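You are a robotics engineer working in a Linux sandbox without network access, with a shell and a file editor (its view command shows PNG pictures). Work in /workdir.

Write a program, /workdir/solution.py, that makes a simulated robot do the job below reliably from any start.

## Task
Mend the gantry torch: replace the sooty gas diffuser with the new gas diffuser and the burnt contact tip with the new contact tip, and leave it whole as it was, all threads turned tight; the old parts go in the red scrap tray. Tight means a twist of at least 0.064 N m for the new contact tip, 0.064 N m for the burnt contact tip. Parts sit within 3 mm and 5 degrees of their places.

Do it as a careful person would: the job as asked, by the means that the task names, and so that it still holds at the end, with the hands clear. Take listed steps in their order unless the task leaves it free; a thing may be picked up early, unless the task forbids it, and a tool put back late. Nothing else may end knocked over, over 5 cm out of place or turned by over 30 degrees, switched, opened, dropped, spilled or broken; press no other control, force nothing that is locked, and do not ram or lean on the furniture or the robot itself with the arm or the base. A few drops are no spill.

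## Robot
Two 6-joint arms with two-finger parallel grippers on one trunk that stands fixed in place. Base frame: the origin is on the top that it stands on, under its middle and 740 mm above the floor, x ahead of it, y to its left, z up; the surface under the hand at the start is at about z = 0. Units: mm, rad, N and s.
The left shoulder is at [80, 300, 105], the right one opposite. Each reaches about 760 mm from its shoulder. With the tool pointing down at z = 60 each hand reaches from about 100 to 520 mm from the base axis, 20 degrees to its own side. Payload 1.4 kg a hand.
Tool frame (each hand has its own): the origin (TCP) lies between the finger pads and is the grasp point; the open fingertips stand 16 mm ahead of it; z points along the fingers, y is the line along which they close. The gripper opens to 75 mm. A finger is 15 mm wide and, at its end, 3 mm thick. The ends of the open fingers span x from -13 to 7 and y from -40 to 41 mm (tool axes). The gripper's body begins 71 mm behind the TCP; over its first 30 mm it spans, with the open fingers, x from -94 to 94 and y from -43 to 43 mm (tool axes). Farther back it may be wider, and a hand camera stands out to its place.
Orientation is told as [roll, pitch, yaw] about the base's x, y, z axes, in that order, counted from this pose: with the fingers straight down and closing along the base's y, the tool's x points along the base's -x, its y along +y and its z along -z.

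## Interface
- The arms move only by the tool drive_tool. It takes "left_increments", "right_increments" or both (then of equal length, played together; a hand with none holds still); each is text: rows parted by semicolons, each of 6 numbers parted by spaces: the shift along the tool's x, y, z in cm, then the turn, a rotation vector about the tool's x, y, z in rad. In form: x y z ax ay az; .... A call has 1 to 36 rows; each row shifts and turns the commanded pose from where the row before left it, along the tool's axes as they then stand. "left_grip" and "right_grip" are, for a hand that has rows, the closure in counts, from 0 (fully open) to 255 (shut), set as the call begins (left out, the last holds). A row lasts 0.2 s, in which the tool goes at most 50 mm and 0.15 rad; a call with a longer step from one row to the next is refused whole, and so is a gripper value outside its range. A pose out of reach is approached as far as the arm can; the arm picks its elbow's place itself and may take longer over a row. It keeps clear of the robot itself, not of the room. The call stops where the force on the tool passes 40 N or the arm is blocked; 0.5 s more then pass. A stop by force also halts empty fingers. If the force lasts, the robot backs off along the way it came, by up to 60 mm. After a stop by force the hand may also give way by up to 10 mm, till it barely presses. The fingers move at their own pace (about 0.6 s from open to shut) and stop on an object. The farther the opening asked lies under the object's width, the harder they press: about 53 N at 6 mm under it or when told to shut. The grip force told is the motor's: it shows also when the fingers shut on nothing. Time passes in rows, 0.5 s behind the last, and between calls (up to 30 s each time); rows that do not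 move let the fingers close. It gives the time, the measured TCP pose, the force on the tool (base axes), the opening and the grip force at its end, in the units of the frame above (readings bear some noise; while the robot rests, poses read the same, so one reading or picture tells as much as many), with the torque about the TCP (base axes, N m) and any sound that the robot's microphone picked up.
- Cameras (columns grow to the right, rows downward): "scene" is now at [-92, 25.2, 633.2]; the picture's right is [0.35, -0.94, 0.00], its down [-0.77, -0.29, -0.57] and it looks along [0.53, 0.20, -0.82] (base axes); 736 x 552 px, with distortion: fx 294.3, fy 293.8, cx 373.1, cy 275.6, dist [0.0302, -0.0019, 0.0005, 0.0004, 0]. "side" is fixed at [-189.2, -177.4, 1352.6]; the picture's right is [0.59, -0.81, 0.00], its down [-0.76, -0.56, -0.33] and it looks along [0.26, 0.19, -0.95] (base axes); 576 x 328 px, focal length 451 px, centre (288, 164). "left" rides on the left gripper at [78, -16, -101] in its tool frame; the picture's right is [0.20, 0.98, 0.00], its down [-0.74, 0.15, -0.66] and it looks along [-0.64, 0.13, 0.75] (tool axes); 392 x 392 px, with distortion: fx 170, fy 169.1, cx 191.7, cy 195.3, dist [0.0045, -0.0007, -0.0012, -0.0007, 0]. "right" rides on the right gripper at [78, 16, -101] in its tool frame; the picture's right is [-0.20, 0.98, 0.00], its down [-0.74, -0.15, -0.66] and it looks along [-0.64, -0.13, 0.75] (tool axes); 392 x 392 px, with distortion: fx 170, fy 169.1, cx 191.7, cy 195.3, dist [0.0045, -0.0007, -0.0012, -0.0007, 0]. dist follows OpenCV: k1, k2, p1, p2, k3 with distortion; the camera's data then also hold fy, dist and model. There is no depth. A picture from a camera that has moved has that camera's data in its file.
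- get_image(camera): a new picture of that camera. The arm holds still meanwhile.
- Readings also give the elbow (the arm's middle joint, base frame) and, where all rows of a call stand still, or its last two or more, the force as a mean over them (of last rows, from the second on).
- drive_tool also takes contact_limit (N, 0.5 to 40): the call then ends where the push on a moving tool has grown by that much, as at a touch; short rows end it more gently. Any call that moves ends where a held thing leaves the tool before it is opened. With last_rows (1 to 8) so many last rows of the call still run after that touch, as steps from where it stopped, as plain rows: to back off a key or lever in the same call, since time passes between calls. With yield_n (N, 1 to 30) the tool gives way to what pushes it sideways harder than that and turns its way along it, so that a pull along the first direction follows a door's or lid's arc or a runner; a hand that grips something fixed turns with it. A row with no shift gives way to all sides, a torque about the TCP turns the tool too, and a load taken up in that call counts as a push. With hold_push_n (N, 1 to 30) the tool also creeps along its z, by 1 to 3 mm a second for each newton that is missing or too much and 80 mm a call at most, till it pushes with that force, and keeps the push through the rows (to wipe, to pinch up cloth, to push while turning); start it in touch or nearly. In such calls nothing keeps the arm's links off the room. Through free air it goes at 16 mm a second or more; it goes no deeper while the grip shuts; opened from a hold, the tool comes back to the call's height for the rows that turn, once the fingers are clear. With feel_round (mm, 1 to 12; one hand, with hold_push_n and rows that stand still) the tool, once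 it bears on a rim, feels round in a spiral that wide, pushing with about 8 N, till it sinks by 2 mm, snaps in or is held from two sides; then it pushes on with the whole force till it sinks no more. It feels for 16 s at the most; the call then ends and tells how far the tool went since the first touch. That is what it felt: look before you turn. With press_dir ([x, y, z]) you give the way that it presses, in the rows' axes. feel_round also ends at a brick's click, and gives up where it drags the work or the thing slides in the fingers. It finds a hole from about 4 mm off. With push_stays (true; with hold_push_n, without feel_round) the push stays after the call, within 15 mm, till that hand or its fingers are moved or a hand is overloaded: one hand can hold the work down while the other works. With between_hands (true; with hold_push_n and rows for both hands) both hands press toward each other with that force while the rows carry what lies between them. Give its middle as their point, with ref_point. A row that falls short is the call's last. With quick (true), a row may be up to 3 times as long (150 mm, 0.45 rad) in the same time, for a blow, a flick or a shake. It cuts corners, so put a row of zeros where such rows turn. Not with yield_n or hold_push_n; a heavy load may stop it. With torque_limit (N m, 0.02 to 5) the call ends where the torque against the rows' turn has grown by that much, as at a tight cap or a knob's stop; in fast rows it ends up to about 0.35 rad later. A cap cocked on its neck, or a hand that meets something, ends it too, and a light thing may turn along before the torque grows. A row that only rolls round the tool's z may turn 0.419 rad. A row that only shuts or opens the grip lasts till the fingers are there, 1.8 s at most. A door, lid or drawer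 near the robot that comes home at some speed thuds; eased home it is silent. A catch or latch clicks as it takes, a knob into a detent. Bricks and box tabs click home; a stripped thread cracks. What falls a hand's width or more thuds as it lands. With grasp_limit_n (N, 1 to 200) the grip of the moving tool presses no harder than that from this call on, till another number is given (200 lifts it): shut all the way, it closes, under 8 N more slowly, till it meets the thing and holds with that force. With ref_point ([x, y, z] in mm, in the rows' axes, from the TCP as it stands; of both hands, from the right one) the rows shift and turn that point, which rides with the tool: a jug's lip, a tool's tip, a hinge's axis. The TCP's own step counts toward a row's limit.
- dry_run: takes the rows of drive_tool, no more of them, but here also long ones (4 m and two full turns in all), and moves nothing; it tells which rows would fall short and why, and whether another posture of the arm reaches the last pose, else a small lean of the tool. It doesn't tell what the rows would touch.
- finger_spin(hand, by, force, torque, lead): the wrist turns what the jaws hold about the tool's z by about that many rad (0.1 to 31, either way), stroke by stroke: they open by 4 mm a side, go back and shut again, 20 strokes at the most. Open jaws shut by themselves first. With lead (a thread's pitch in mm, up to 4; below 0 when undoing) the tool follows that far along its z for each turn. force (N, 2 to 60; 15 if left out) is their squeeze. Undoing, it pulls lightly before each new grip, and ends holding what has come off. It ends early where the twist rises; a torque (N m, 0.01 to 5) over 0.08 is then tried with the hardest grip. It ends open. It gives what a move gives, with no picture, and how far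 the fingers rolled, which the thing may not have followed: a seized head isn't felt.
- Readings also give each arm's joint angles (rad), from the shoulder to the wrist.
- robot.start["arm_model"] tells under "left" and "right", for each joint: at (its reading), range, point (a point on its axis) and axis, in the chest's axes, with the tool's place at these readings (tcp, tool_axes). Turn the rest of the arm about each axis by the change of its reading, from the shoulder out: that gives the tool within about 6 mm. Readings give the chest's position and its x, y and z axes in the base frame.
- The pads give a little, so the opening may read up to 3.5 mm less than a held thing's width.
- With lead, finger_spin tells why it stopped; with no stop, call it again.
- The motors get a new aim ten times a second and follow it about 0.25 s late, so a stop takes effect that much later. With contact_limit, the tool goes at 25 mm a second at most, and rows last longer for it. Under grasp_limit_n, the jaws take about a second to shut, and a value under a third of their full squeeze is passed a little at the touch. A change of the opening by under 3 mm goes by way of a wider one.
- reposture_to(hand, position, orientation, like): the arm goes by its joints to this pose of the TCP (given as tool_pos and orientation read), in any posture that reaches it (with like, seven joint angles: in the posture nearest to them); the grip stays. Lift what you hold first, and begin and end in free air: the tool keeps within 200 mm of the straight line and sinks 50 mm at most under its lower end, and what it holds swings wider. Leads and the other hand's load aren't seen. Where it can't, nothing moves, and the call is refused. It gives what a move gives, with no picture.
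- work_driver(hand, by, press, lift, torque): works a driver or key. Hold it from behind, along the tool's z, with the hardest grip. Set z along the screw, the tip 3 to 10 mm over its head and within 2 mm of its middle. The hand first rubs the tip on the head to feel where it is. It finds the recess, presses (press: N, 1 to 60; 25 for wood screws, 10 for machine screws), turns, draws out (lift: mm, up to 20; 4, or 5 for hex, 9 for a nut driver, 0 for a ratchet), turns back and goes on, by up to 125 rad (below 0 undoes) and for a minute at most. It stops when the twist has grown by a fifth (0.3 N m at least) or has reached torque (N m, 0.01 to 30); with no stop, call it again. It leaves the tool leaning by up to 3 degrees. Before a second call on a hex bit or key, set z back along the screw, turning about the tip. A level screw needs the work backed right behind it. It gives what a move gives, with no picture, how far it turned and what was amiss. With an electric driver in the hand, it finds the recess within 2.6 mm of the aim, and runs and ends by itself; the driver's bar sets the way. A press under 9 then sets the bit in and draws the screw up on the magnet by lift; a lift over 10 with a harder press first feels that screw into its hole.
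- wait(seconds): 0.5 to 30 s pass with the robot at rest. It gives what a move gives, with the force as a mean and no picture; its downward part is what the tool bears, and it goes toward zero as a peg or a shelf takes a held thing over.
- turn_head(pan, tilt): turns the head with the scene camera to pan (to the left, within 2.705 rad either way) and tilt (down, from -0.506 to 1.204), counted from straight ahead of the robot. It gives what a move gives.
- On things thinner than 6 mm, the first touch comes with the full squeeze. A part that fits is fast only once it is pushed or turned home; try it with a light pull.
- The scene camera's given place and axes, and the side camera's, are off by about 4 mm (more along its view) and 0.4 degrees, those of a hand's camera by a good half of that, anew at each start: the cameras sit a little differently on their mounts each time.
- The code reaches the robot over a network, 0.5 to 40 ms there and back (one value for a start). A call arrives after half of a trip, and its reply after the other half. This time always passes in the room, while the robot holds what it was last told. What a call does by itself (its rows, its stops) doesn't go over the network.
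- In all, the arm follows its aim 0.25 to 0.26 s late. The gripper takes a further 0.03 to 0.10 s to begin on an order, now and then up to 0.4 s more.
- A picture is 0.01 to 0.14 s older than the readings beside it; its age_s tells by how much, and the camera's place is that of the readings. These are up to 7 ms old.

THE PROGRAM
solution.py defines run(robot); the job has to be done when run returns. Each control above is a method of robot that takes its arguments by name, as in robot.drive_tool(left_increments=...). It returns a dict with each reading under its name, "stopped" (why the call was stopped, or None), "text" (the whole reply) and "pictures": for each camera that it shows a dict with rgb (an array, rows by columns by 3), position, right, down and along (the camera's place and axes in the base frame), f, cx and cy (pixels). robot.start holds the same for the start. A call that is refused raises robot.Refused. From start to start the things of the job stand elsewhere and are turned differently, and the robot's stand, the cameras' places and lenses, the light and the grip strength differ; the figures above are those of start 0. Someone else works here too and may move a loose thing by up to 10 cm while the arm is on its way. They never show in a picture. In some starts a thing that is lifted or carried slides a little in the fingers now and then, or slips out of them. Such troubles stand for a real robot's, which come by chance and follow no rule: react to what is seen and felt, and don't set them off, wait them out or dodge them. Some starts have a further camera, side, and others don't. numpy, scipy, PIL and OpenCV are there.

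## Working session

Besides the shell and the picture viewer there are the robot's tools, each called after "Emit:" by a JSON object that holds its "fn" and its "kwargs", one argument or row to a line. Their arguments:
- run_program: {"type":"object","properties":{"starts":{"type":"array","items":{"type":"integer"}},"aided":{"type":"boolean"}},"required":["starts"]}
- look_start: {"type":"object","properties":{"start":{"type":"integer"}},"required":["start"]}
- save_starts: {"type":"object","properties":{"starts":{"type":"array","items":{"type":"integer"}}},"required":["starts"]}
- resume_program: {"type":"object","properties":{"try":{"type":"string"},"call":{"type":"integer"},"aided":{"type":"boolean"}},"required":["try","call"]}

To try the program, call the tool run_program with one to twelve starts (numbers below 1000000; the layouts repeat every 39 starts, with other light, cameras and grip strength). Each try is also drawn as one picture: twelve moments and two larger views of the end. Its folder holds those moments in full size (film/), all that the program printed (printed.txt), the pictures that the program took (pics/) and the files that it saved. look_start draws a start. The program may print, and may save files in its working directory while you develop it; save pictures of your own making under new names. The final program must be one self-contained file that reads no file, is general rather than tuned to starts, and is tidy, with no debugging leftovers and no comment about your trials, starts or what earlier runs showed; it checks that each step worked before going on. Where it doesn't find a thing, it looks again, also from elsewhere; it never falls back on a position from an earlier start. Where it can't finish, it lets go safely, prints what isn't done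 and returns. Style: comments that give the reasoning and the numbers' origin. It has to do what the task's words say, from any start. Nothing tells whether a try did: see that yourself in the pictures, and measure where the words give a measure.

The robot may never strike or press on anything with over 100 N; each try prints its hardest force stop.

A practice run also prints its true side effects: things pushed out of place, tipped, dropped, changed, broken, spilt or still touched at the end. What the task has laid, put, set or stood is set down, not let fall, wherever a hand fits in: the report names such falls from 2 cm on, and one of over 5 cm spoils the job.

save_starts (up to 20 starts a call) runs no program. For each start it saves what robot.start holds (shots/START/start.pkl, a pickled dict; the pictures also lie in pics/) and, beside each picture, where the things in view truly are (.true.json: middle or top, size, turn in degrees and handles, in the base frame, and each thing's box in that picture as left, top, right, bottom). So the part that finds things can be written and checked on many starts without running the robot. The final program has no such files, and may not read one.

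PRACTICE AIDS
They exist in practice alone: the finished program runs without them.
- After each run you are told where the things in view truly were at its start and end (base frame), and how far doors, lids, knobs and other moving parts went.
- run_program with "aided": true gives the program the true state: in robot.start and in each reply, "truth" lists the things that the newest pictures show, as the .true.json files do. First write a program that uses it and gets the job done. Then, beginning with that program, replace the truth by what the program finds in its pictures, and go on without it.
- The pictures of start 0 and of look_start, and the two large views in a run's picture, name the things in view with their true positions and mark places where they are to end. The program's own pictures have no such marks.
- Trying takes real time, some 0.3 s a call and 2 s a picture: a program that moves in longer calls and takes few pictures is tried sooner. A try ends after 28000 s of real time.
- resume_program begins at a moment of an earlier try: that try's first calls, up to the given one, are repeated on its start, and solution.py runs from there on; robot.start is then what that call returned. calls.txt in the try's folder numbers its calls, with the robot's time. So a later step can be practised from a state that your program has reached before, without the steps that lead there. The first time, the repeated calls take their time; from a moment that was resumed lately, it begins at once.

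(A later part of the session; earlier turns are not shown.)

```bash
cd /workdir/dev && cat k_arm.py wrap.py probe_fuzz.py probe_sites.py probe_col.py t34.py t35.py
```

```text
from k_vis import *

# ---------------------------------------------------------------------------
# An arm: where it truly is, and how to bring it somewhere
# ---------------------------------------------------------------------------

# How far the command must lead each joint before friction lets it move (rad), and the
# share of that lead which only winds up the gear; both from stepping single joints.
FRICTION_LEAD = np.array([12, 21, 19, 19.5, 20, 17]) * 1e-3
WIND_UP = np.array([0.34, 0.08, 0.03, 0.04, 0.12, 0.07])
JOINT_SETS = np.array(list(product((0, 1), repeat=6)))

# The errors that the hand camera measures against the torch: the joints' zeros, their
# bending under the arm's weight, a small rest that changes with the posture, and the
# shift and turn of the arm's foot and of the camera's mount.
ZEROS, BENDING, REST, FOOT, MOUNT = (slice(i, i + 6) for i in range(0, 30, 6))
USUAL_ERRORS = np.r_[np.array([0, 0, 0, 0, 0, 0, 0, 1.5, 0, 9, 18, 0]) * 1e-3, np.zeros(18)]
REST_SPREAD = 0.9e-3
ERROR_SPREAD = np.r_[[0.045] * 6, np.array([0.01, 2, 3, 8, 8, 0.01]) * 1e-3, [REST_SPREAD] * 6,
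                     20, 10, 8, 0.015, 0.02, 0.015, [2.5] * 3, [0.004] * 3]


class Trouble(Exception):
    """A step did not go as it should."""


class Arm:
    def __init__(self, robot, name):
        self.robot, self.name = robot, name
        self.shoulder_in_base = pose((60, 300 * SIDE[name], 105))
        self.shoulder = self.shoulder_in_base  # in the world frame, once the torch is found
        self.errors, self.doubt = USUAL_ERRORS.copy(), np.diag(ERROR_SPREAD**2)
        self.reply = robot.start
        self.command = self.link = backward(self.tool_reading())
        self.mount = (inverse(self.shoulder_in_base @ self.tool_reading())
                      @ given_pose(robot.start["pictures"][name]))
        self.lead, self.rest_lead = FRICTION_LEAD.copy(), np.zeros(6)
        self.in_step = self.sighted = self.calibrated = False
        self.troubled = []  # postures in which a step went wrong
        self.trail = []  # the paths by which it has come from its parking place
        self.load = self.held = None  # the part in the fingers, and its pose in the tool frame

    # -- readings and the error model

    def tool_reading(self):
        rotation = Rotation.from_euler("xyz", self.reply[self.name + "_orientation"]).as_matrix()
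        return inverse(self.shoulder_in_base) @ pose(self.reply[self.name + "_tool_pos"], rotation @ FINGERS_DOWN)

    @property
    def opening(self):
        return self.reply[self.name + "_grip_width"]

    @property
    def squeezes(self):
        return self.reply[self.name + "_grip_force"] > 3  # open jaws read 0.1 N

    def take(self, reply):
        """Notes a reply's readings. What was known of a joint's rest error fades as it turns."""
        self.reply = reply
        a = reply[self.name + "_joint angles"]
        side = SIDE[self.name]
        told = np.array([-side * a[0], a[1], a[3], a[4], side * (a[5] - np.pi / 2), side * a[6]])
        motors = (backward(self.tool_reading()) + told) / 2  # two readings with noise of their own
        link = motors - WIND_UP * (self.command - motors)
        kept = np.ones(len(self.errors))
        kept[REST] = 0.85 * np.exp(-abs(link - self.link) / 0.2)
        self.errors *= kept
        self.doubt = self.doubt * np.outer(kept, kept) + np.diag((1 - kept**2) * REST_SPREAD**2)
        self.link = link

    def offsets(self, link):
        return self.errors[ZEROS] + self.errors[REST] + self.errors[BENDING] * weight_torques(link)

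    def foot(self):
        return self.shoulder @ nudge(self.errors[FOOT])

    def chain(self, link):
        """The true tool pose, joint points and joint axes at these link angles."""
        tool, points, axes = forward(link + self.offsets(link))
        foot = self.foot()
        return foot @ tool, carry(foot, points), axes @ foot[:3, :3].T

    @property
    def hand(self):
        return self.chain(self.link)[0]

    def camera_on(self, hand):
        return hand @ self.mount @ nudge(self.errors[MOUNT])

    def angles_for(self, hand):
        true = backward(inverse(self.foot()) @ hand)
        return None if true is None else true - self.offsets(true - self.offsets(true))

    def camera_slopes(self):
        """The camera's step (shift of the world's origin, turn) for each of the errors."""
        hand, points, axes = self.chain(self.link)
        joints = np.c_[np.cross(points, axes), axes].T

        def own_steps(frame):
            rotation = frame[:3, :3]
            return np.block([[rotation, np.cross(frame[:3, 3], rotation.T).T], [np.zeros((3, 3)), rotation]])

        return np.hstack([joints, joints * weight_torques(self.link), joints,
                          own_steps(self.foot()), own_steps(self.camera_on(hand))])

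    def learn(self, frame, covariance):
        """Kalman update of the errors from a camera pose that was fitted with their doubt as
        its prior; `covariance` is the doubt that this fit left."""
        slopes = self.camera_slopes()
        before = slopes @ self.doubt @ slopes.T
        gain = self.doubt @ slopes.T @ np.linalg.inv(before)
        for _ in range(3):
            self.errors += gain @ step_of(frame @ inverse(self.camera_on(self.hand)))
        self.doubt -= gain @ (before - covariance) @ gain.T

    def picture(self):
        picture = self.robot.get_image(camera=self.name)["pictures"][self.name]
        return View(picture, self.camera_on(self.hand))

    def find_fingers(self, view):
        """Measures the camera's mount on the open fingers in its picture."""
        camera = self.mount @ nudge(self.errors[MOUNT])
        frame, view.frame = view.frame, camera
        # The fit moves the fingers in the camera's frame: the mount's step, reversed.
        def edges(moved, reach):
            points, found, normals = finger_edges(view, moved @ inverse(camera), reach)
            return carry(inverse(camera), points), found, normals

        before = self.doubt[MOUNT, MOUNT]
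        step, covariance, count = match(view, edges, camera, before, (8, 6, 4, 3, 2.5))
        view.frame = frame
        if count < 50:
            return False
        gain = self.doubt[:, MOUNT] @ np.linalg.inv(before)
        self.errors -= gain @ step
        self.doubt -= gain @ (before - covariance) @ gain.T
        view.frame = self.camera_on(self.hand)
        return True

    # -- moving

    def rows(self, commands):
        """The arguments of drive_tool or dry_run that lead through joint commands."""
        tools = [forward(angles)[0] for angles in [self.command, *commands]]
        steps = [step_of(inverse(a) @ b) * [0.1, 0.1, 0.1, 1, 1, 1] for a, b in zip(tools, tools[1:])]
        return {self.name + "_increments": "; ".join(" ".join(f"{v:.6f}" for v in s) for s in steps)}

    def allows(self, path, hands):
        """Whether the robot would let the arm along a path, and on through some hand poses,
        without meeting itself."""
        picks = np.unique(np.linspace(len(path) - 1, 0, 36 - len(hands)).round().astype(int))
        links = [path[i] for i in picks] + [self.angles_for(hand) for hand in hands]
        return (all(link is not None for link in links)
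                and "fall short" not in self.robot.dry_run(**self.rows(links))["text"])

    def send(self, commands, closure=None, **options):
        """Plays joint commands as rows of drive_tool."""
        rows, ahead = [self.command], list(commands)
        while ahead:
            step = step_of(inverse(forward(rows[-1])[0]) @ forward(ahead[0])[0])
            if norm(step[:3]) > 45 or norm(step[3:]) > 0.14 or abs(ahead[0] - rows[-1]).max() > 0.15:
                ahead.insert(0, (rows[-1] + ahead[0]) / 2)  # too long for one row
            else:
                rows.append(ahead.pop(0))
        if closure is not None:
            options[self.name + "_grip"] = int(closure)
        for first in range(1, len(rows), 36):
            reply = self.robot.drive_tool(**self.rows(rows[first:first + 36]), **options)
            if reply["stopped"]:
                self.lose_step(reply)
                raise Trouble(f"the {self.name} arm stopped: {reply['stopped']}")
            if "out of reach" in reply["text"]:  # a row that falls short ends the call too
                self.lose_step(reply)
                if abs(rows[-1] - self.link).max() > 0.04:  # more than friction's lead is missing
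                    raise Trouble(f"the {self.name} arm would meet the robot")
                return
            self.command = rows[first:first + 36][-1]
            self.take(reply)

    def lose_step(self, reply):
        """After a call that ended early the robot holds about where it is."""
        self.reply = reply
        self.command = backward(self.tool_reading())
        self.take(reply)
        self.in_step = False

    def get_in_step(self):
        """Rows only shift the command; this sets it outright. For free air."""
        tool = self.shoulder_in_base @ forward(self.link)[0]
        self.in_step = True
        try:
            reply = self.robot.reposture_to(
                hand=self.name, position=list(tool[:3, 3]),
                orientation=list(Rotation.from_matrix(tool[:3, :3] @ FINGERS_DOWN).as_euler("xyz")))
        except self.robot.Refused:
            return  # what is left of the difference is learnt as the lead at rest
        self.command = self.link
        self.take(reply)

    def follow(self, path, free=True, **options):
        """Leads the joints along link angles, each by its friction's lead, and then lets the
        command fall back so that friction holds them. Free moves refine the leads."""
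        path = np.array([self.link, *path])
        ways = np.sign(np.diff(path, axis=0)) * (np.ptp(path, axis=0) > 1.5e-3)
        commands = [path[0] + self.rest_lead + 0.8 * ways[0] * self.lead]
        commands += list(path[1:] + self.rest_lead + ways * self.lead)
        commands += [commands[-1]] * 2 + [path[-1] + self.rest_lead]
        self.send(commands, **options)
        if free and "leant on" in self.reply["text"]:
            raise Trouble(f"the {self.name} arm leans on something")
        if free:
            tail = np.array([np.argmax(np.r_[way[::-1] != way[-1], True]) for way in ways.T])
            travel = abs(path[-1] - path[len(path) - 1 - tail, np.arange(6)])
            short = np.clip(path[-1] - self.link, -0.012, 0.012) * (ways[-1] != 0)
            self.rest_lead += 0.3 * short * np.where(travel > 0.012, 1, 0.5)
            self.lead = np.clip(self.lead + 0.12 * short * ways[-1], 0.7 * FRICTION_LEAD, 1.4 * FRICTION_LEAD)

    def line(self, start, end, stride=25.0):
        """Link angles along the straight line between hand poses, `stride` mm to a row."""
        step = step_of(inverse(start) @ end)
        count = int(max(norm(step[:3]), 250 * norm(step[3:])) / stride) + 1
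        return [self.angles_for(start @ nudge(step * (i + 1) / count)) for i in range(count)]

    def move(self, *hands, stride=25.0, **options):
        stops = [self.hand, *hands]
        path = [angles for a, b in zip(stops, stops[1:]) for angles in self.line(a, b, stride)]
        if any(angles is None for angles in path):
            raise Trouble(f"a place is too far for the {self.name} arm")
        self.follow(path, **options)

    def settle(self, hand, within=0.6, point=(0, 0, 0), height=1.5):
        """Brings a point of the tool to where it lies in this hand pose: `within` so many mm
        across and `height` mm in height, the tool's tilt within 0.025 rad.

        Every joint that moves slips by some mrad at random, which is most of a millimetre at
        the tool. So each trim uses the set of joints that leaves the least expected error.
        """
        goal, leads = carry(hand, point), (self.lead.copy(), self.rest_lead.copy())
        weights = within / np.array([within, within, height, 0.025, 0.025, 0.04])
        for _ in range(8):
            now, points, axes = self.chain(self.link)
            miss = weights * np.r_[goal - carry(now, point), turn_of(hand[:3, :3] @ now[:3, :3].T)]
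            if max(norm(miss[:2]), abs(miss[2]), norm(miss[3:])) < within:
                break
            levers = weights * np.c_[np.cross(axes, carry(now, point) - points), axes]
            changes = np.array([np.linalg.solve(used @ used.T + 9 * np.eye(6), used @ miss)
                                for used in JOINT_SETS[..., None] * levers])
            changes *= abs(changes) > 0.002  # less would not overcome the friction
            slips = (changes != 0) @ (0.12 * FRICTION_LEAD * norm(levers)) ** 2
            errors = norm(miss - changes @ levers) ** 2 + np.where(changes.any(1), slips, np.inf)
            self.follow([self.link + changes[errors.argmin()]])
        if norm(goal - carry(self.hand, point)) > 5:
            self.lead, self.rest_lead = leads  # it is held up, so its misses told nothing of friction
            raise Trouble(f"the {self.name} hand does not get to its place")

    def holds(self, part):
        """The pads give by up to 3.5 mm; across its corners a tip is 1.7 mm wider."""
        return -3.5 < self.opening - part.width < 2.5

    def jaws(self, opening, force=200):
        """Sets the opening; shutting on a thing, the jaws press with `force` at most."""
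        closure = np.clip(round(255 * (1 - opening / FULL_OPENING)), 0, 255)
        self.send([self.command] * (3 if force == 200 else 7), closure, grasp_limit_n=force)
        return self.opening
# development only: logs what the job does, records the hand pictures with believed poses
import os
os.environ['OMP_NUM_THREADS']='1'
from k_steps import *
import k_arm,k_cell,k_job,k_steps,pickle,time,traceback
np.set_printoptions(precision=1,suppress=True,linewidth=200)
cv2.setNumThreads(1)
LOG=None;REC=[];J=[None];TRUTH={};NCALL=[0];NOW=[0.]
NAMES={'nozzle':'long copper nozzle','scrap tray':'red scrap tray'}
def log(*a):
    print('%4d %4.0f'%(NCALL[0],NOW[0]),*a,file=LOG,flush=True)
class Spy:
    def __init__(s,r):s._r=r;s.start=r.start;s.Refused=r.Refused
    def __getattr__(s,n):
        f=getattr(s._r,n)
        def g(**k):
            try:r=f(**k)
            except s.Refused as e:log('REFUSED',n,e);raise
            finally:NCALL[0]+=1
            if 'time' in r:NOW[0]=r['time']
            if n=='get_image' and r.get('truth'):
                TRUTH.clear();TRUTH.update({t['name']:t for t in r['truth'] if 'centre' in t})
            h=[l for l in r.get('text','').split('\n') if 'heard' in l or 'leant' in l]
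            if h or r.get('stopped'):log('   !!',n,h,r.get('stopped'))
            if n=='drive_tool' and 'out of reach' in r['text']:log('   oor:',r['text'][r['text'].index('out of reach'):][40:170].replace('\n',' '))
            if n=='dry_run' and 'fall short' in r['text']:log('   dry:',r['text'][:150].replace('\n',' '))
            return r
        return g
def where(a):
    h=a.hand;return '%s %s h%d l%.2f o%.1f'%(a.name[0],h[:3,3],np.degrees(heading_of(h)),np.arccos(-h[2,2]),a.opening)
def tw(name):
    t=TRUTH.get(NAMES.get(name,name));j=J[0]
    if not t or j.base is None:return None
    N=getattr(j,'N',None)
    return np.array(t['centre'])-N if N is not None else carry(j.base,t['centre'])
def hook(cls,name,after=None,before=None):
    f=getattr(cls,name)
    def g(self,*a,**k):
        if before:log(name,before(self,*a,**k))
        r=f(self,*a,**k)
        if after:
            m=after(self,r,*a,**k)
            if m is not None:log(name,m)
        return r
    setattr(cls,name,g)
def rec(j,arm,view,tag):
    REC.append(dict(tag=tag,n=NCALL[0],h=arm and arm.name,rgb=view.rgb.astype(np.uint8),focal=view.focal,centre=view.centre,dist=view.dist,frame=view.frame.copy(),
      hand=arm and arm.hand,opening=arm and arm.opening,link=arm and arm.link.copy(),load=arm and arm.load and arm.load.name,held=arm and arm.held,
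      things={t.name:t.frame for t in j.things},truth={k:(tw(k),v['yaw'],v['tilt']) for k,v in TRUTH.items()}))
def st(j,r,arm,view):
    rec(j,arm,view,'look');S=arm.camera_slopes();d=np.sqrt(np.trace((S@arm.doubt@S.T)[:3,:3]))
    m='#%d %s %s sd%.1f'%(len(REC)-1,r,where(arm),d)
    if arm.load and tw(arm.load.name) is not None:m+=' load err %s'%(carry(arm.hand@arm.held,arm.load.middle)-tw(arm.load.name))
    return m
hook(Cell,'sight_torch',st)
def se(j,r,view,thing,arm=None):
    t=tw(thing.name)
    if not r:return '%s NO (true %s)'%(thing.name,t)
    return '%s %s %s fit%.2f err %s'%(thing.name,thing.centre,'up' if thing.frame[2,2]>.7 else 'lying%d'%np.degrees(np.arctan2(thing.frame[1,2],thing.frame[0,2])),thing.fit,t is not None and thing.centre-t)
hook(Cell,'sees',se)
hook(Cell,'survey',lambda j,r,*a:rec(j,None,j.overview,'survey') or '#%d'%(len(REC)-1))
hook(Cell,'search',before=lambda j,t,*a:t.name)
hook(Handler,'approach',lambda j,r,p,pl:'%s cost%d op%d arc%d %s'%(p.name,r.cost,r.opening,len(r.arc),where(r.arm)))
hook(Handler,'shut_on',lambda j,r,a,p,*k:where(a)+' F%s'%np.array(a.reply[a.name+'_ft_force']))
hook(Handler,'lift',lambda j,r,a,p,*k,**kw:where(a))
def ml(j,r,a,v):
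    t=tw(a.load.name);return '%s %d -> err %s'%(j.fitted[0]*[1,1,1,57,57,57],j.fitted[1],t is not None and carry(a.hand@a.held,a.load.middle)-t)
hook(Handler,'measure_load',ml)
hook(Handler,'bring',lambda j,r,a,*k,**kw:'%s goal %s'%(where(a),r[0][:3,3]))
hook(Handler,'let_go',before=lambda j,a,p,away:where(a)+' foot %s F%s'%((a.hand@a.held)[:3,3] if a.load else '',np.array(a.reply[a.name+'_ft_force'])))
hook(Job,'holds_fast',lambda j,r,a:'%s rose %.1f %s'%(r,j.rose,where(a)))
hook(Job,'swing_back',before=lambda j,p,arc:where(p.arm)+' tw %s'%getattr(j,'twists',''))
hook(Job,'foot_height',lambda j,r,a:'%s F%s'%((a.hand@a.held)[:3,3],np.array(a.reply[a.name+'_ft_force'])))
hook(Job,'holder_bare',lambda j,r,*a:'%s %.2f'%(r,j.cool))
hook(Job,'check_on_torch',lambda j,r,*a:'%.2f'%j.share)
hook(Job,'check_scrapped',lambda j,r,*a:'%.2f'%j.share)
hook(Job,'tighten',lambda j,r,*a:'%s friction %.2f'%(j.twists,j.friction))
hook(Job,'fit_nozzle',lambda j,r,*a:'%s %d'%(j.fitted[0]*[1,1,1,57,57,57],j.fitted[1]))
_settle=Arm.settle
def settle(a,hand,within=.6,point=(0,0,0),**k):
    M=[];f=a.follow
    def g(*x,**y):M.append(carry(hand,point)-carry(a.hand,point));f(*x,**y)
    a.follow=g
    try:_settle(a,hand,within,point,**k)
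    finally:
        del a.follow
        if len(M)>6:log('settle',*M,carry(hand,point)-carry(a.hand,point))
Arm.settle=settle
_follow=Arm.follow;RL={}
def follow(a,*x,**k):
    _follow(a,*x,**k);RL.setdefault(a.name,[]).append(a.rest_lead.copy())
Arm.follow=follow
for n in 'prepare take_nozzle_off fit_diffuser fit_tip fit_nozzle recover'.split():hook(Job,n,before=lambda j:'========')
hook(Job,'scrap',before=lambda j,p:'======== '+p.name)
_init=Trouble.__init__
def ti(s,*a):_init(s,*a);log('TROUBLE',*a)
Trouble.__init__=ti
def run(robot):
    global LOG
    LOG=open('log.txt','w');t0=time.process_time()
    j=J[0]=Job(Spy(robot))
    for t in robot.start.get('truth') or []:
        if t['name']=='long copper nozzle':j.N=np.array(t['centre'])*FLAT
    try:j.run()
    except Exception:traceback.print_exc(file=LOG);print('CRASH',traceback.format_exc()[-600:])
    finally:
        for n,r in RL.items():log('rest_lead',n,np.min(r,0)*1e3,np.max(r,0)*1e3)
        pickle.dump(REC,open('rec.pkl','wb'));print('calls',NCALL[0],'pics',len(REC),'time',NOW[0],'cpu %d'%(time.process_time()-t0))
# development only: interrupts the job at random moves, to exercise the recovery
from wrap import *
import wrap,random
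def run(robot):
    rng=random.Random(int(abs(robot.start['left_tool_pos'][0]*1000+robot.start['right_tool_pos'][1]*77)))
    f=Arm.follow;state={'next':rng.randint(15,110),'n':0}
    def follow(a,*x,**k):
        f(a,*x,**k)
        if NCALL[0]>=state['next'] and state['n']<6:
            state['n']+=1;state['next']=NCALL[0]+rng.randint(40,170)
            fr=[s.name for s in traceback.extract_stack()[:-1] if 'k_' in s.filename]
            raise Trouble('INJECTED in '+'>'.join(fr[2:]))
    Arm.follow=follow
    wrap.run(robot)
# development only: interrupts the job at chosen places, to exercise the recovery
from wrap import *
import wrap
def run(robot):
    sites=['take_nozzle_off>put_aside>set_down>let_go','fit_diffuser>fetch>pick_up>move','fit_diffuser>slide_on>leave_mounted>let_go','fit_nozzle>slide_on>leave_mounted>let_go']
    f=Arm.follow;seen={}
    def follow(a,*x,**k):
        f(a,*x,**k)
        s='>'.join([s.name for s in traceback.extract_stack()[:-1] if 'k_' in s.filename][2:]);seen[s]=seen.get(s,0)+1
        if s in sites and seen[s]==1+s.endswith('pick_up>move'):raise Trouble('INJECTED in '+s)
    Arm.follow=follow
    h=Job.holds_fast;once=[]
    def holds_fast(j,a):
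        r=h(j,a)
        if r and a.load is j.new_tip and not once:once.append(1);raise Trouble('INJECTED with the tip in the thread')
        return r
    Job.holds_fast=holds_fast
    c=Job.check_on_torch;twice=[]
    def check(j,a,p,e):
        c(j,a,p,e)
        if p is j.new_diffuser and not twice:
            twice.append(1);p.mounted,p.frame=False,None;raise Trouble('INJECTED: diffuser forgotten')
    Job.check_on_torch=check
    hook(Cell,'share_seen',lambda j,r,v,p,f:'%s %.2f'%(p.name,r) if f[2,3]>50 and not any(a.load for a in j.arms) else None)
    wrap.run(robot)
# development only: where the robot begins to refuse poses near its column and post
from wrap import *
import re
def run(robot):
    j=Job(robot);j.set_up();a=j.arms[0];D=[]
    def sweep(centre,bearing,heading,lean,op,z,tag):
        rs=np.arange(230,60,-5.);out=np.array([np.cos(bearing),np.sin(bearing),0])
        H=[hand_at(centre+r*out+z*UP,heading,lean)@pose(-DEEP_GRIP) for r in rs]
        K=[(r,h,backward(inverse(a.shoulder_in_base)@h)) for r,h in zip(rs,H)];K=[k for k in K if in_range(k[2],0)]
        if len(K)<4:return
        try:t=robot.dry_run(**a.rows([k[2] for k in K]))['text']
        except robot.Refused:return
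        m=re.search(r'fall short: row ([\d, ]+)',t);bad=[int(x)-1 for x in re.findall(r'\d+',m.group(1))] if m else []
        D.append(dict(tag=tag,bearing=bearing,heading=heading,lean=lean,op=a.opening,K=K,bad=bad,text=t[:300]))
    for op,z in (29,13),(20,20):
        a.jaws(op)
        for b in np.radians((-90,-50,0,45,80) if op==29 else(-70,-25,60)):
            for h in np.radians(np.arange(-120,121,15)):
                for lean in -.5,-.3,-.15,0,.28,.56:sweep(np.array([60,-300,0.]),b,b+h,lean,op,z,'col')
    a.jaws(29)
    for b in np.radians((-80,-40,0)):
        for h in np.radians(np.arange(-30,211,30)):
            for lean in 0,.28,.56:sweep(np.zeros(3),b,h,lean,29,13,'post')
    pickle.dump(D,open('col.pkl','wb'));print(len(D));print(D[5]['text']);print(D[200]['text'])
from t7 import *
j=make(4);j.nozzle.mounted=False;j.nozzle.frame=pose((-126,165,0))
for p in j.old_tip,j.old_diffuser:p.frame=None;p.mounted=False
p=j.new_diffuser;p.frame=pose((-149,-253,0));a=j.arms[0];room=j.room(a,p)
col=Room(a,[robot_solids(j.base)[4],robot_solids(j.base)[6]])
for lean in (-.5,-.3,-.15,0,.15,.28,.42,.56,.7,.85,1.0,1.2):
  for op in 29,:
    held=grips_on(p,[lean])[0]
    W=j.ways(room,p,p.frame,held,op)
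    print(lean,op,' '.join('h%d:c%d,g%d/%d'%(np.degrees(w.spin),w.cost,*col.gaps(np.c_[carry(w.hand,hand_spheres('right',op)[:,:3]),hand_spheres('right',op)[:,3]])) for w in W))
from k_steps import *
import pickle
D=pickle.load(open('../runs/057_start160/col.pkl','rb'))
S=robot_solids(np.eye(4));col=Room(None,[S[4],S[6],S[0],S[1],S[2]])
def gaps(h,op):
    s=hand_spheres('right',op);return col.gaps(np.c_[carry(h,s[:,:3]),s[:,3]])
if __name__=='__main__':
  for key in sorted({(d['tag'],round(d['op']/3),round(np.degrees(d['bearing']))) for d in D}):
    print(key)
    E=[d for d in D if (d['tag'],round(d['op']/3),round(np.degrees(d['bearing'])))==key]
    hs=sorted({round(np.degrees(d['heading']-d['bearing'])) for d in E});print('     ',' '.join('%7d'%h for h in hs))
    for lean in sorted({d['lean'] for d in E}):
        row={}
        for d in E:
            if d['lean']!=lean:continue
            ok=[i for i in range(len(d['K'])) if i not in d['bad']]
            if not ok:t='none'
            else:
                i=ok[-1];r,h,_=d['K'][i];g=gaps(h,d['op']);t='%d%s%d'%(r,'/' if d['bad'] else '>',g[0] if key[0]=='col' else g[3])
            row[round(np.degrees(d['heading']-d['bearing']))]=t
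        print('%5.2f'%lean,' '.join('%7s'%row.get(h,'') for h in hs))
```

```bash
cd /workdir/dev && cat t7.py ed.py build.py sm.py && python3 t34.py && python3 t35.py | head -60
```

```text
# offline planning on all layouts, from the true places
from k_steps import *
from cam import start,truth
import sys,time
np.set_printoptions(precision=1,suppress=True,linewidth=170)
def make(s):
    class R:start=start(s)
    t=truth(s);j=Job(R);N=np.array(t['long copper nozzle']['centre'])*FLAT;j.base=pose(-N);j.fixtures=TORCH+robot_solids(j.base)
    for a in j.arms:a.shoulder=j.base@a.shoulder_in_base;a.link=PARKED[a.name].copy();a.errors*=0
    L=t['leaflet'];r=turn(UP*np.radians(L['yaw']+90));f=pose(np.array(L['centre'])*FLAT-N-96.5*r[:,0],r@turn(LEFTWARD*.35))
    j.leaflet=[Solid(f@pose(80*AHEAD),-10,288,(80,210),6)];j.tray.frame=pose((-10,300,0));j.rack.frame=pose((30,-220,0))
    for p,n in((j.new_tip,'new contact tip'),(j.new_diffuser,'new gas diffuser')):
        c=np.array(t[n]['centre'])-N
        if t[n]['tilt']:
            d={1:-10,4:214,8:-7}[s];p.frame=spun(p.postures[1],np.zeros(3),np.radians(d));p.frame[:2,3]+=(c-p.centre)[:2]
        else:p.frame=pose(c*FLAT+UP*(8 if c[2]>25 else 0))
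    v=View(R.start['pictures']['scene'],j.base@given_pose(R.start['pictures']['scene']));v.rgb[:]=(170,132,98);j.overview=v
    return j
def d(pl):
    if not pl:return 'NONE'
    p=pl[0];ax=p.held[:3,2];return '%s%d/%.2f/%d%s'%(p.arm.name[0],np.degrees(p.way.spin),np.arctan2(-ax[0],-ax[2]),p.cost,'x%d'%len(p.arc) if len(p.arc) else '')
if __name__=='__main__':
  for s in map(int,sys.argv[1:]):
    t0=time.time();j=make(s);o=[]
    p=j.nozzle;pl=j.plans(p,grips_on(p,UPRIGHT_LEANS[:4]),lambda a:j.spots_for(a,p,[pose()]));o.append(d(pl));p.frame=next(j.spots_for(pl[0].arm,p,[pose()]));p.mounted=False;o.append(p.frame[:2,3].astype(int))
    p=j.old_tip;o.append(d(j.turning_plans(p,1,lambda a:j.tray_spots(a,p))));p.frame=None;p.mounted=False
    p=j.old_diffuser;o.append(d(j.plans(p,grips_on(p,UPRIGHT_LEANS[:4]),lambda a:j.tray_spots(a,p))));p.frame=None;p.mounted=False
    for p,tw in((j.new_diffuser,0),(j.new_tip,FIRST_TWIST),(j.nozzle,0)):
        g=lambda a:[p.home];le=grips_on(p,UPRIGHT_LEANS)+grips_on(p,CORNER_LEANS,CORNER_GRIP) if p.standing else grips_on(p,RAISING_LEANS,SHALLOW_GRIP);pl=j.plans(p,le,g,tw);o.append('|'+d(pl))
        if not pl:
            st=j.stages(p,le,g,tw);o.append('stage%d '%len(st)+d(j.plans(p,le if p.standing else grips_on(p,LYING_LEANS,SHALLOW_GRIP),lambda a:st)))
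        p.frame=raised(p.home,p.play);p.mounted=True
        if p is j.new_tip:o.append(d(j.turning_plans(p,-1)))
    o.append(d(j.plans(p,grips_on(p,(.15,.28,.42)),lambda a:[p.home])))
    print(s,*o,'%ds'%(time.time()-t0),flush=True)
def rep(f,*pairs):
    s=open('/workdir/dev/'+f).read()
    for a,b in zip(pairs[::2],pairs[1::2]):
        assert s.count(a)==1,(f,s.count(a),a)
        s=s.replace(a,b)
    open('/workdir/dev/'+f,'w').write(s)
import re
parts=[]
for m in 'geom vis arm room find cell job steps'.split():
    s=open(f'/workdir/dev/k_{m}.py').read()
    s=''.join(l for l in s.splitlines(True) if not l.startswith('from k_') and not l.rstrip().endswith('# dev'))
    parts.append(s.strip('\n')+'\n')
s=open('/workdir/dev/head.txt').read()+'\n\n'.join(parts)+'\n\ndef run(robot):\n    Job(robot).run()\n'
compile(s,'s','exec');open('/workdir/solution.py','w').write(s);print(len(s.splitlines()),'lines; longest',max(map(len,s.splitlines())))
# sm.py run : short summary of each start of a run
import sys,glob,re,pickle,numpy as np
np.set_printoptions(precision=1,suppress=True,linewidth=200)
for r in sys.argv[1:]:
  for d in sorted(glob.glob('/workdir/runs/%03d_start*'%int(r))):
    T=open(d+'/log.txt').read().replace('np.float64','');L=pickle.load(open(d+'/rec.pkl','rb'))
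    def sec(a,b):
        m=re.search(a+r' ========(.*?)(%s ========|\Z)'%b,T,re.S);return m.group(1) if m else ''
    def tr(s):return len(set(re.findall(r'^ *(\d+) +\d+ foot_height',s,re.M)))
    heard=re.findall(r"heard: ([^']*)'",T)
    t=L[-1]['truth'];nz=t.get('long copper nozzle')
    print(d[-11:],'tries',tr(sec('fit_diffuser','fit_tip')),tr(sec('fit_tip','fit_nozzle')),tr(sec('fit_nozzle','xxx')),heard,re.findall(r'tighten (.*)',T),re.findall(r'fit_nozzle \[(.*)\]',T)[-1:] and re.findall(r'fit_nozzle \[(.*)\]',T)[-1].split()[2],nz and nz[1:],re.findall('TROUBLE (.*)',T),'oor',T.count('oor:'),'dry',T.count('dry:'),'settle',T.count('settle'))
-0.5 29 h29:c8,g20/15 h45:c11,g21/13 h14:c13,g16/18 h0:c16,g14/22 h-14:c17,g13/18 h-29:c18,g15/15 h-165:c49,g5/7 h59:c50,g5/12
-0.3 29 h29:c6,g24/15 h14:c19,g12/18 h45:c21,g15/13 h-150:c24,g16/10 h0:c42,g1/22 h-165:c55,g4/11 h59:c55,g4/12
-0.15 29 h29:c10,g22/16 h-135:c16,g22/11 h14:c17,g14/19 h-150:c28,g13/12 h45:c28,g12/13 h-165:c51,g5/14 h59:c52,g5/12
0 29 h-105:c2,g29/12 h-119:c8,g23/12 h14:c12,g19/20 h-135:c19,g17/13 h29:c19,g16/16 h-150:c31,g12/14 h45:c31,g11/14 h-90:c33,g7/13 h-165:c55,g4/16 h59:c55,g3/13
0.15 29 h-105:c13,g20/13 h-119:c21,g15/12 h14:c21,g15/20 h-135:c27,g13/13 h29:c27,g13/17 h-150:c29,g13/15 h45:c29,g13/14 h-90:c38,g7/13 h-165:c51,g5/18 h59:c51,g5/13 h0:c53,g2/24
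0.28 29 h29:c31,g12/17 h-105:c31,g11/13 h-135:c31,g12/14 h-150:c32,g12/16 h45:c32,g11/14 h14:c34,g10/20 h-119:c34,g10/13 h-90:c36,g9/13 h0:c42,g7/24
0.42 29 h29:c32,g12/17 h-135:c32,g12/14 h-150:c36,g12/16 h14:c47,g6/20 h-119:c47,g6/13 h-90:c56,g3/13 h0:c56,g3/24 h-105:c56,g2/13
0.56 29 h29:c40,g12/16 h-135:c40,g12/14 h14:c56,g4/19 h-119:c56,g4/13
0.7 29 h14:c65,g4/18 h-119:c66,g4/13
0.85 29 
1.0 29 
1.2 29 
('col', 7, -70)
         -120    -105     -90     -75     -60     -45     -30     -15       0      15      30      45      60      75      90     105     120
-0.50  170/43  145/38  135/46  125/51  120/48  115/37  115/31  110/20  110/15   105/6   105/4   105/3   110/9  110/12  115/21  125/20   130/8
-0.30  165/39  140/31  135/39  130/47  125/45  120/28  115/11   115/0   125/2   130/2   130/3   120/0   110/0  115/16  120/25  125/17   130/8
-0.15  160/34  140/31  135/34  130/39  125/44  125/27   120/5 115/-14  140/-3   150/3   145/3  120/-8   115/3  120/25  125/25  125/16   130/8
 0.00  150/25  140/31  130/27  125/27  130/39  125/24   125/2 130/-14  160/-1  160/-4   155/0 120/-11  120/10  125/27  130/27  125/17   130/9
 0.28          135/26  130/26  125/18  130/23  135/30   135/3  165/-4   200/9   195/3   175/1  125/-3  135/28  135/28  135/31  130/22        
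 0.56                  150>46  125/16  130/12  140/16   145/8   185/0   220/9  230/20  210/22  145/11  145/27  145/36  150>46                
('col', 7, -25)
         -120    -105     -90     -75     -60     -45     -30     -15       0      15      30      45      60      75      90     105     120
-0.50  155/30  125/20  105/20   85/14    75/5   65>-7   70/-9   85/-2   100/6   105/6   105/4   105/3   100/0   90/-5   90/-1   100/0  115/-4
-0.30  155/30  125/17  105/11   95/16    80/5  70/-13  75/-20 100/-12   125/2   130/2   130/3   120/0  95/-12   90/-5    95/3   105/0   125/4
-0.15   125/4   115/7  110/10  105/16   95/17   85/-3  80/-23 115/-14  140/-3   150/3   145/3  120/-8  95/-11    95/5   100/1  105/-2   125/4
 0.00   120/1   110/3   110/7  110/13  105/15    95/4  85/-20 130/-14  160/-1   165/0   155/0 120/-11  100/-2   100/3   105/2   110/3   125/5
 0.28          105/-1   110/6   115/8  120/13  115/10  120/-3  165/-4   200/9   195/3   175/1  120/-6   115/8   110/3   105/1   110/3        
 0.56                  150>46   115/7   125/7   130/6   125/0   185/0   210/0   210/0   190/5  160/18   120/2   110/2  150>46                
('col', 7, 60)
         -120    -105     -90     -75     -60     -45     -30     -15       0      15      30      45      60      75      90     105     120
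-0.50   120/0   110/7  105/20  100/28   95/24   90/13   95/12    95/6  105/10   105/6   110/9  115/13  120/19  150/51    none    none    none
-0.30   125/4   115/8  110/16  105/24  100/23    95/6   95/-5  105/-8   125/2   130/2   130/3   120/0   120/9  125/25    none    none    none
-0.15   125/4  120/11  115/15  110/20  105/26    95/3 100/-10 115/-14  140/-3  145/-1   145/3  120/-8   120/8  125/29    none    none    none
 0.00   120/1  120/12  120/17  115/18  105/15   100/7 100/-13 130/-14  160/-1   165/0   155/0 120/-11  120/10  125/27    none    none    none
 0.28          125/17  130/26  125/18  125/18  115/10  120/-3  165/-4   200/9    none    none  125/-3  120/13  120/13    none    none        
 0.56                  150>46  140/31  140/22  135/11  185/32  225/33    none    none    none    none   120/2  120/12    none                
('col', 10, -90)
         -120    -105     -90     -75     -60     -45     -30     -15       0      15      30      45      60      75      90     105     120
-0.50  160>34  150/42  140/48  130/52  125/52  120/41  115/30  110/19   105/9  110/10  115/12  120/16  125/22  130/30  140/45  145/38  160/34
-0.30  155/30  145/36  145/48  140/55  130/50  125/33  120/16   115/0   130/6   130/2   130/3   125/4  130/18  135/34  145/48  145/36  155/30
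-0.15  155/30  145/36  145/44  140/49  135/52  130/31   125/9 120/-10   145/1   150/3   145/3   130/0  135/20  140/42  145/44  145/36  155/30
 0.00  155/30  145/36  145/41  145/47  140/49  135/32   125/2 135/-10   165/3   165/0   155/0   135/0  140/26  145/47  145/41  145/36  155/30
 0.28          145/36  140/36  145/38  150/43  150/42   145/9  165/-4   200/9   200/8   175/1  150/10  150/39  145/38  140/36  145/36        
 0.56                  150>46  150/40  160/42  160/36  160/16  205/15    none    none  215/26  160/18  160/42  150/40  150>46                
('col', 10, -50)
         -120    -105     -90     -75     -60     -45     -30     -15       0      15      30      45      60      75      90     105     120
-0.50  175/47  150/42  130/39  120/43  115/42  105/26  100/15    90/0   100/4   105/5   110/7   110/6   105/3   90/-8   90/-3   100/0  115/-4
-0.30  175/48  150/40  125/29  120/36  115/36  110/19   105/2  105/-8   130/6   135/7   130/3   120/0  100/-9   90/-5    95/2   105/0   120/0
-0.15  170/43  145/36  125/25  115/25  115/35  110/14  110/-2 120/-10   145/1   150/3   145/3  125/-3  95/-11   100/9   100/1   110/2   125/4
 0.00  145/21  140/31  125/22  115/18  110/20  115/17  110/-7 135/-10   165/3   165/0   155/0  125/-7  100/-2   105/8   105/2   110/3   125/5
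 0.28          125/17  120/16   115/8  120/13  115/10  120/-3  165/-4   200/9   200/8   175/1  120/-6   115/8   115/8  120/16  120/13        
 0.56                  150>46   115/7   125/7   130/6   135/4  175/-8   210/0    none  230/39  195/42  130/12  135/26  150>46                
('col', 10, 0)
         -120    -105     -90     -75     -60     -45     -30     -15       0      15      30      45      60      75      90     105     120
-0.50   130/8   110/7    95/8    80/7   65>-6  65>-11  70/-12   85/-4   100/4   105/5   110/7   110/6   105/3   90/-8   90/-3   110/7  140/17
-0.30   130/8   115/8  105/11    90/9    85/9  70/-14  80/-18  105/-8   130/6   135/7   130/3   120/0  100/-9   90/-5    95/2   105/0  135/12
-0.15   125/4   115/7  110/10  105/16   95/16   85/-3  85/-20 120/-10   145/1   150/3   145/3  125/-3  95/-11   100/9   100/1   110/2   125/4
 0.00   125/5   115/8   110/7  110/13  105/15    95/4 105/-11 135/-10   165/3   165/0   155/0  125/-7  100/-2   105/8   105/2   110/3   125/5
 0.28           110/3   110/6   115/8  120/13  115/10  120/-3  165/-4   200/9   200/8   175/1  120/-6   115/8   110/3   110/6   110/3        
 0.56                  150>46   115/7   125/7   130/6  165/19  180/-4   210/0  205/-4  180/-2  150/13   120/2   110/2  150>46                
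('col', 10, 45)
         -120    -105     -90     -75     -60     -45     -30     -15       0      15      30      45      60      75      90     105     120
-0.50   120/0   110/7    95/8    80/7   65>-6  65>-11  70/-12   85/-4   100/4   105/5   110/7   110/6   110/8  120/21  135/40    none    none
-0.30   125/4   115/8  105/11   95/13    85/9  70/-14  80/-18  105/-8   130/6   135/7   130/3   120/0   110/0  115/16  130/34    none    none
-0.15   125/4   115/7  110/10  105/16   95/16   85/-3  85/-20 120/-10   145/1   150/3   145/3  125/-3   110/0  115/21  130/30    none    none
 0.00   125/5   115/8   110/7  110/13  105/15    95/4 105/-11 135/-10   165/3   165/0   155/0  125/-7   105/0  115/18  125/22    none    none
 0.28           115/8  115/11   115/8  120/13  115/10  120/-3  165/-4   200/9   200/8   175/1  120/-6   115/8   110/3  120/16    none        
 0.56                  150>46  130/21   125/7   130/6  200/43    none    none    none    none   125/2   120/2   110/2  150>46                
('col', 10, 80)
         -120    -105     -90     -75     -60     -45     -30     -15       0      15      30      45      60      75      90     105     120
-0.50  155/30  145/38  140/48  130/52  125/52  115/36  110/25  105/14  110/14 225/124    none    none    none    none    none    none    none
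-0.30  150/25  145/36  140/43  135/50  125/45  120/28  115/11  110/-4   130/6  225/97    none  165/43    none    none    none    none    noneException ignored on flushing sys.stdout:
BrokenPipeError: [Errno 32] Broken pipe
```

```bash
cd /workdir && grep -n "TROUBLE\|========\|approach" runs/056_start160/log.txt | head -60; grep -n "" runs/056_start166/log.txt | grep -B8 -A3 "does not get to its place" | head -60
```

```text
1:   0    0 prepare ========
13:  30   66 take_nozzle_off ========
19:  36   80 approach nozzle cost3 op45 arc0 r [ -2.4  -1.6 220.8] h60 l0.28 o46.0
32:  48  102 TROUBLE INJECTED in take_nozzle_off>put_aside>set_down>let_go
33:  48  102 recover ========
34:  55  118 take_nozzle_off ========
41:  56  118 scrap ======== burnt contact tip
48:  60  127 approach burnt contact tip cost7 op28 arc9 r [ -2.9   1.3 169.5] h-29 l0.27 o27.4
92: 170  381 scrap ======== sooty gas diffuser
100: 177  400 approach sooty gas diffuser cost14 op38 arc0 r [ -4.3  -3.2 145.7] h44 l0.27 o37.7
111: 192  427 fit_diffuser ========
120: 199  446 approach new gas diffuser cost14 op38 arc0 r [ -80.1 -221.7   98.9] h44 l0.29 o37.8
123: 200  446 TROUBLE the new gas diffuser lies otherwise than it seemed
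154: 232  452 TROUBLE no hand gets at the new gas diffuser
155: 232  452 recover ========
156: 233  456 fit_diffuser ========
195: 264  456 TROUBLE no hand gets at the new gas diffuser
196: 264  456 recover ========
197: 265  460 fit_diffuser ========
236: 296  460 TROUBLE no hand gets at the new gas diffuser
237: 296  460 recover ========
238: 297  465 fit_diffuser ========
277: 328  465 TROUBLE no hand gets at the new gas diffuser
278: 328  465 recover ========
279: 329  469 fit_diffuser ========
318: 360  469 TROUBLE no hand gets at the new gas diffuser
319: 360  469 recover ========
320: 361  474 fit_diffuser ========
359: 392  474 TROUBLE no hand gets at the new gas diffuser
360: 392  474 recover ========
166: 326  642 sees burnt contact tip [-15.1 274.5  26.5] up fit0.72 err [-0.1 -0.5 -0.5]
167: 326  642 sees sooty gas diffuser [ -8.7 333.5  14. ] lying130 fit0.77 err [ 0.3 -0.5  0. ]
168: 326  642 survey #29
169: 328  648 approach new gas diffuser cost13 op38 arc0 l [ 63.4 114.6  95.5] h-44 l0.29 o38.2
170: 329  648 sight_torch #30 True l [ 63.  114.7  95.1] h-44 l0.29 o38.2 sd0.1
171: 329  648 sees new gas diffuser [ 65.5 116.   10. ] up fit1.03 err [-0.5  0.   0. ]
172: 331  651 sight_torch #31 True l [ 59.7 120.   42.5] h-45 l0.26 o38.2 sd0.1
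173: 331  651 sees new gas diffuser [ 66.1 116.3  10. ] up fit0.88 err [ 0.1  0.3 -0. ]
174: 340  665 TROUBLE the left hand does not get to its place
175: 340  665 settle [ 7.  -3.4 -5.3] [ 6.9 -3.5 -5.5] [ 7.3 -3.  -5.5] [ 7.2 -3.2 -5.6] [ 7.2 -3.  -5.4] [ 7.3 -2.9 -5.5] [ 7.7 -2.4 -5.4] [ 6.2 -3.5 -5.8] [ 6.6 -3.1 -5.5]
176: 340  665 recover ========
177: 345  675 fit_diffuser ========
--
183: 346  675 sees burnt contact tip [-15.1 274.5  26.5] up fit0.72 err [-0.1 -0.5 -0.5]
184: 346  675 sees sooty gas diffuser [ -8.7 333.4  14. ] lying130 fit0.77 err [ 0.3 -0.6  0. ]
185: 346  675 survey #32
186: 348  682 approach new gas diffuser cost17 op38 arc0 l [ 63.8 117.3  96.2] h-60 l0.28 o38.1
187: 349  682 sight_torch #33 True l [ 64.  117.7  96.1] h-60 l0.28 o38.1 sd0.1
188: 349  682 sees new gas diffuser [ 65.5 116.3  10. ] up fit1.03 err [-0.5  0.3  0. ]
189: 351  684 sight_torch #34 True l [ 60.9 120.3  43.2] h-59 l0.27 o38.1 sd0.1
190: 351  684 sees new gas diffuser [ 65.9 115.6  10. ] up fit1.03 err [-0.1 -0.4 -0. ]
191: 360  699 TROUBLE the left hand does not get to its place
192: 360  699 settle [ 5.1 -2.4 -5.4] [ 5.3 -2.4 -5.6] [ 5.3 -2.5 -5.6] [ 5.3 -2.6 -5.3] [ 5.2 -2.4 -5.5] [ 5.1 -2.6 -5.6] [ 4.5 -2.9 -5.8] [ 4.  -3.3 -5.7] [ 4.3 -2.9 -5.9]
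193: 360  699 recover ========
194: 365  709 fit_diffuser ========
```

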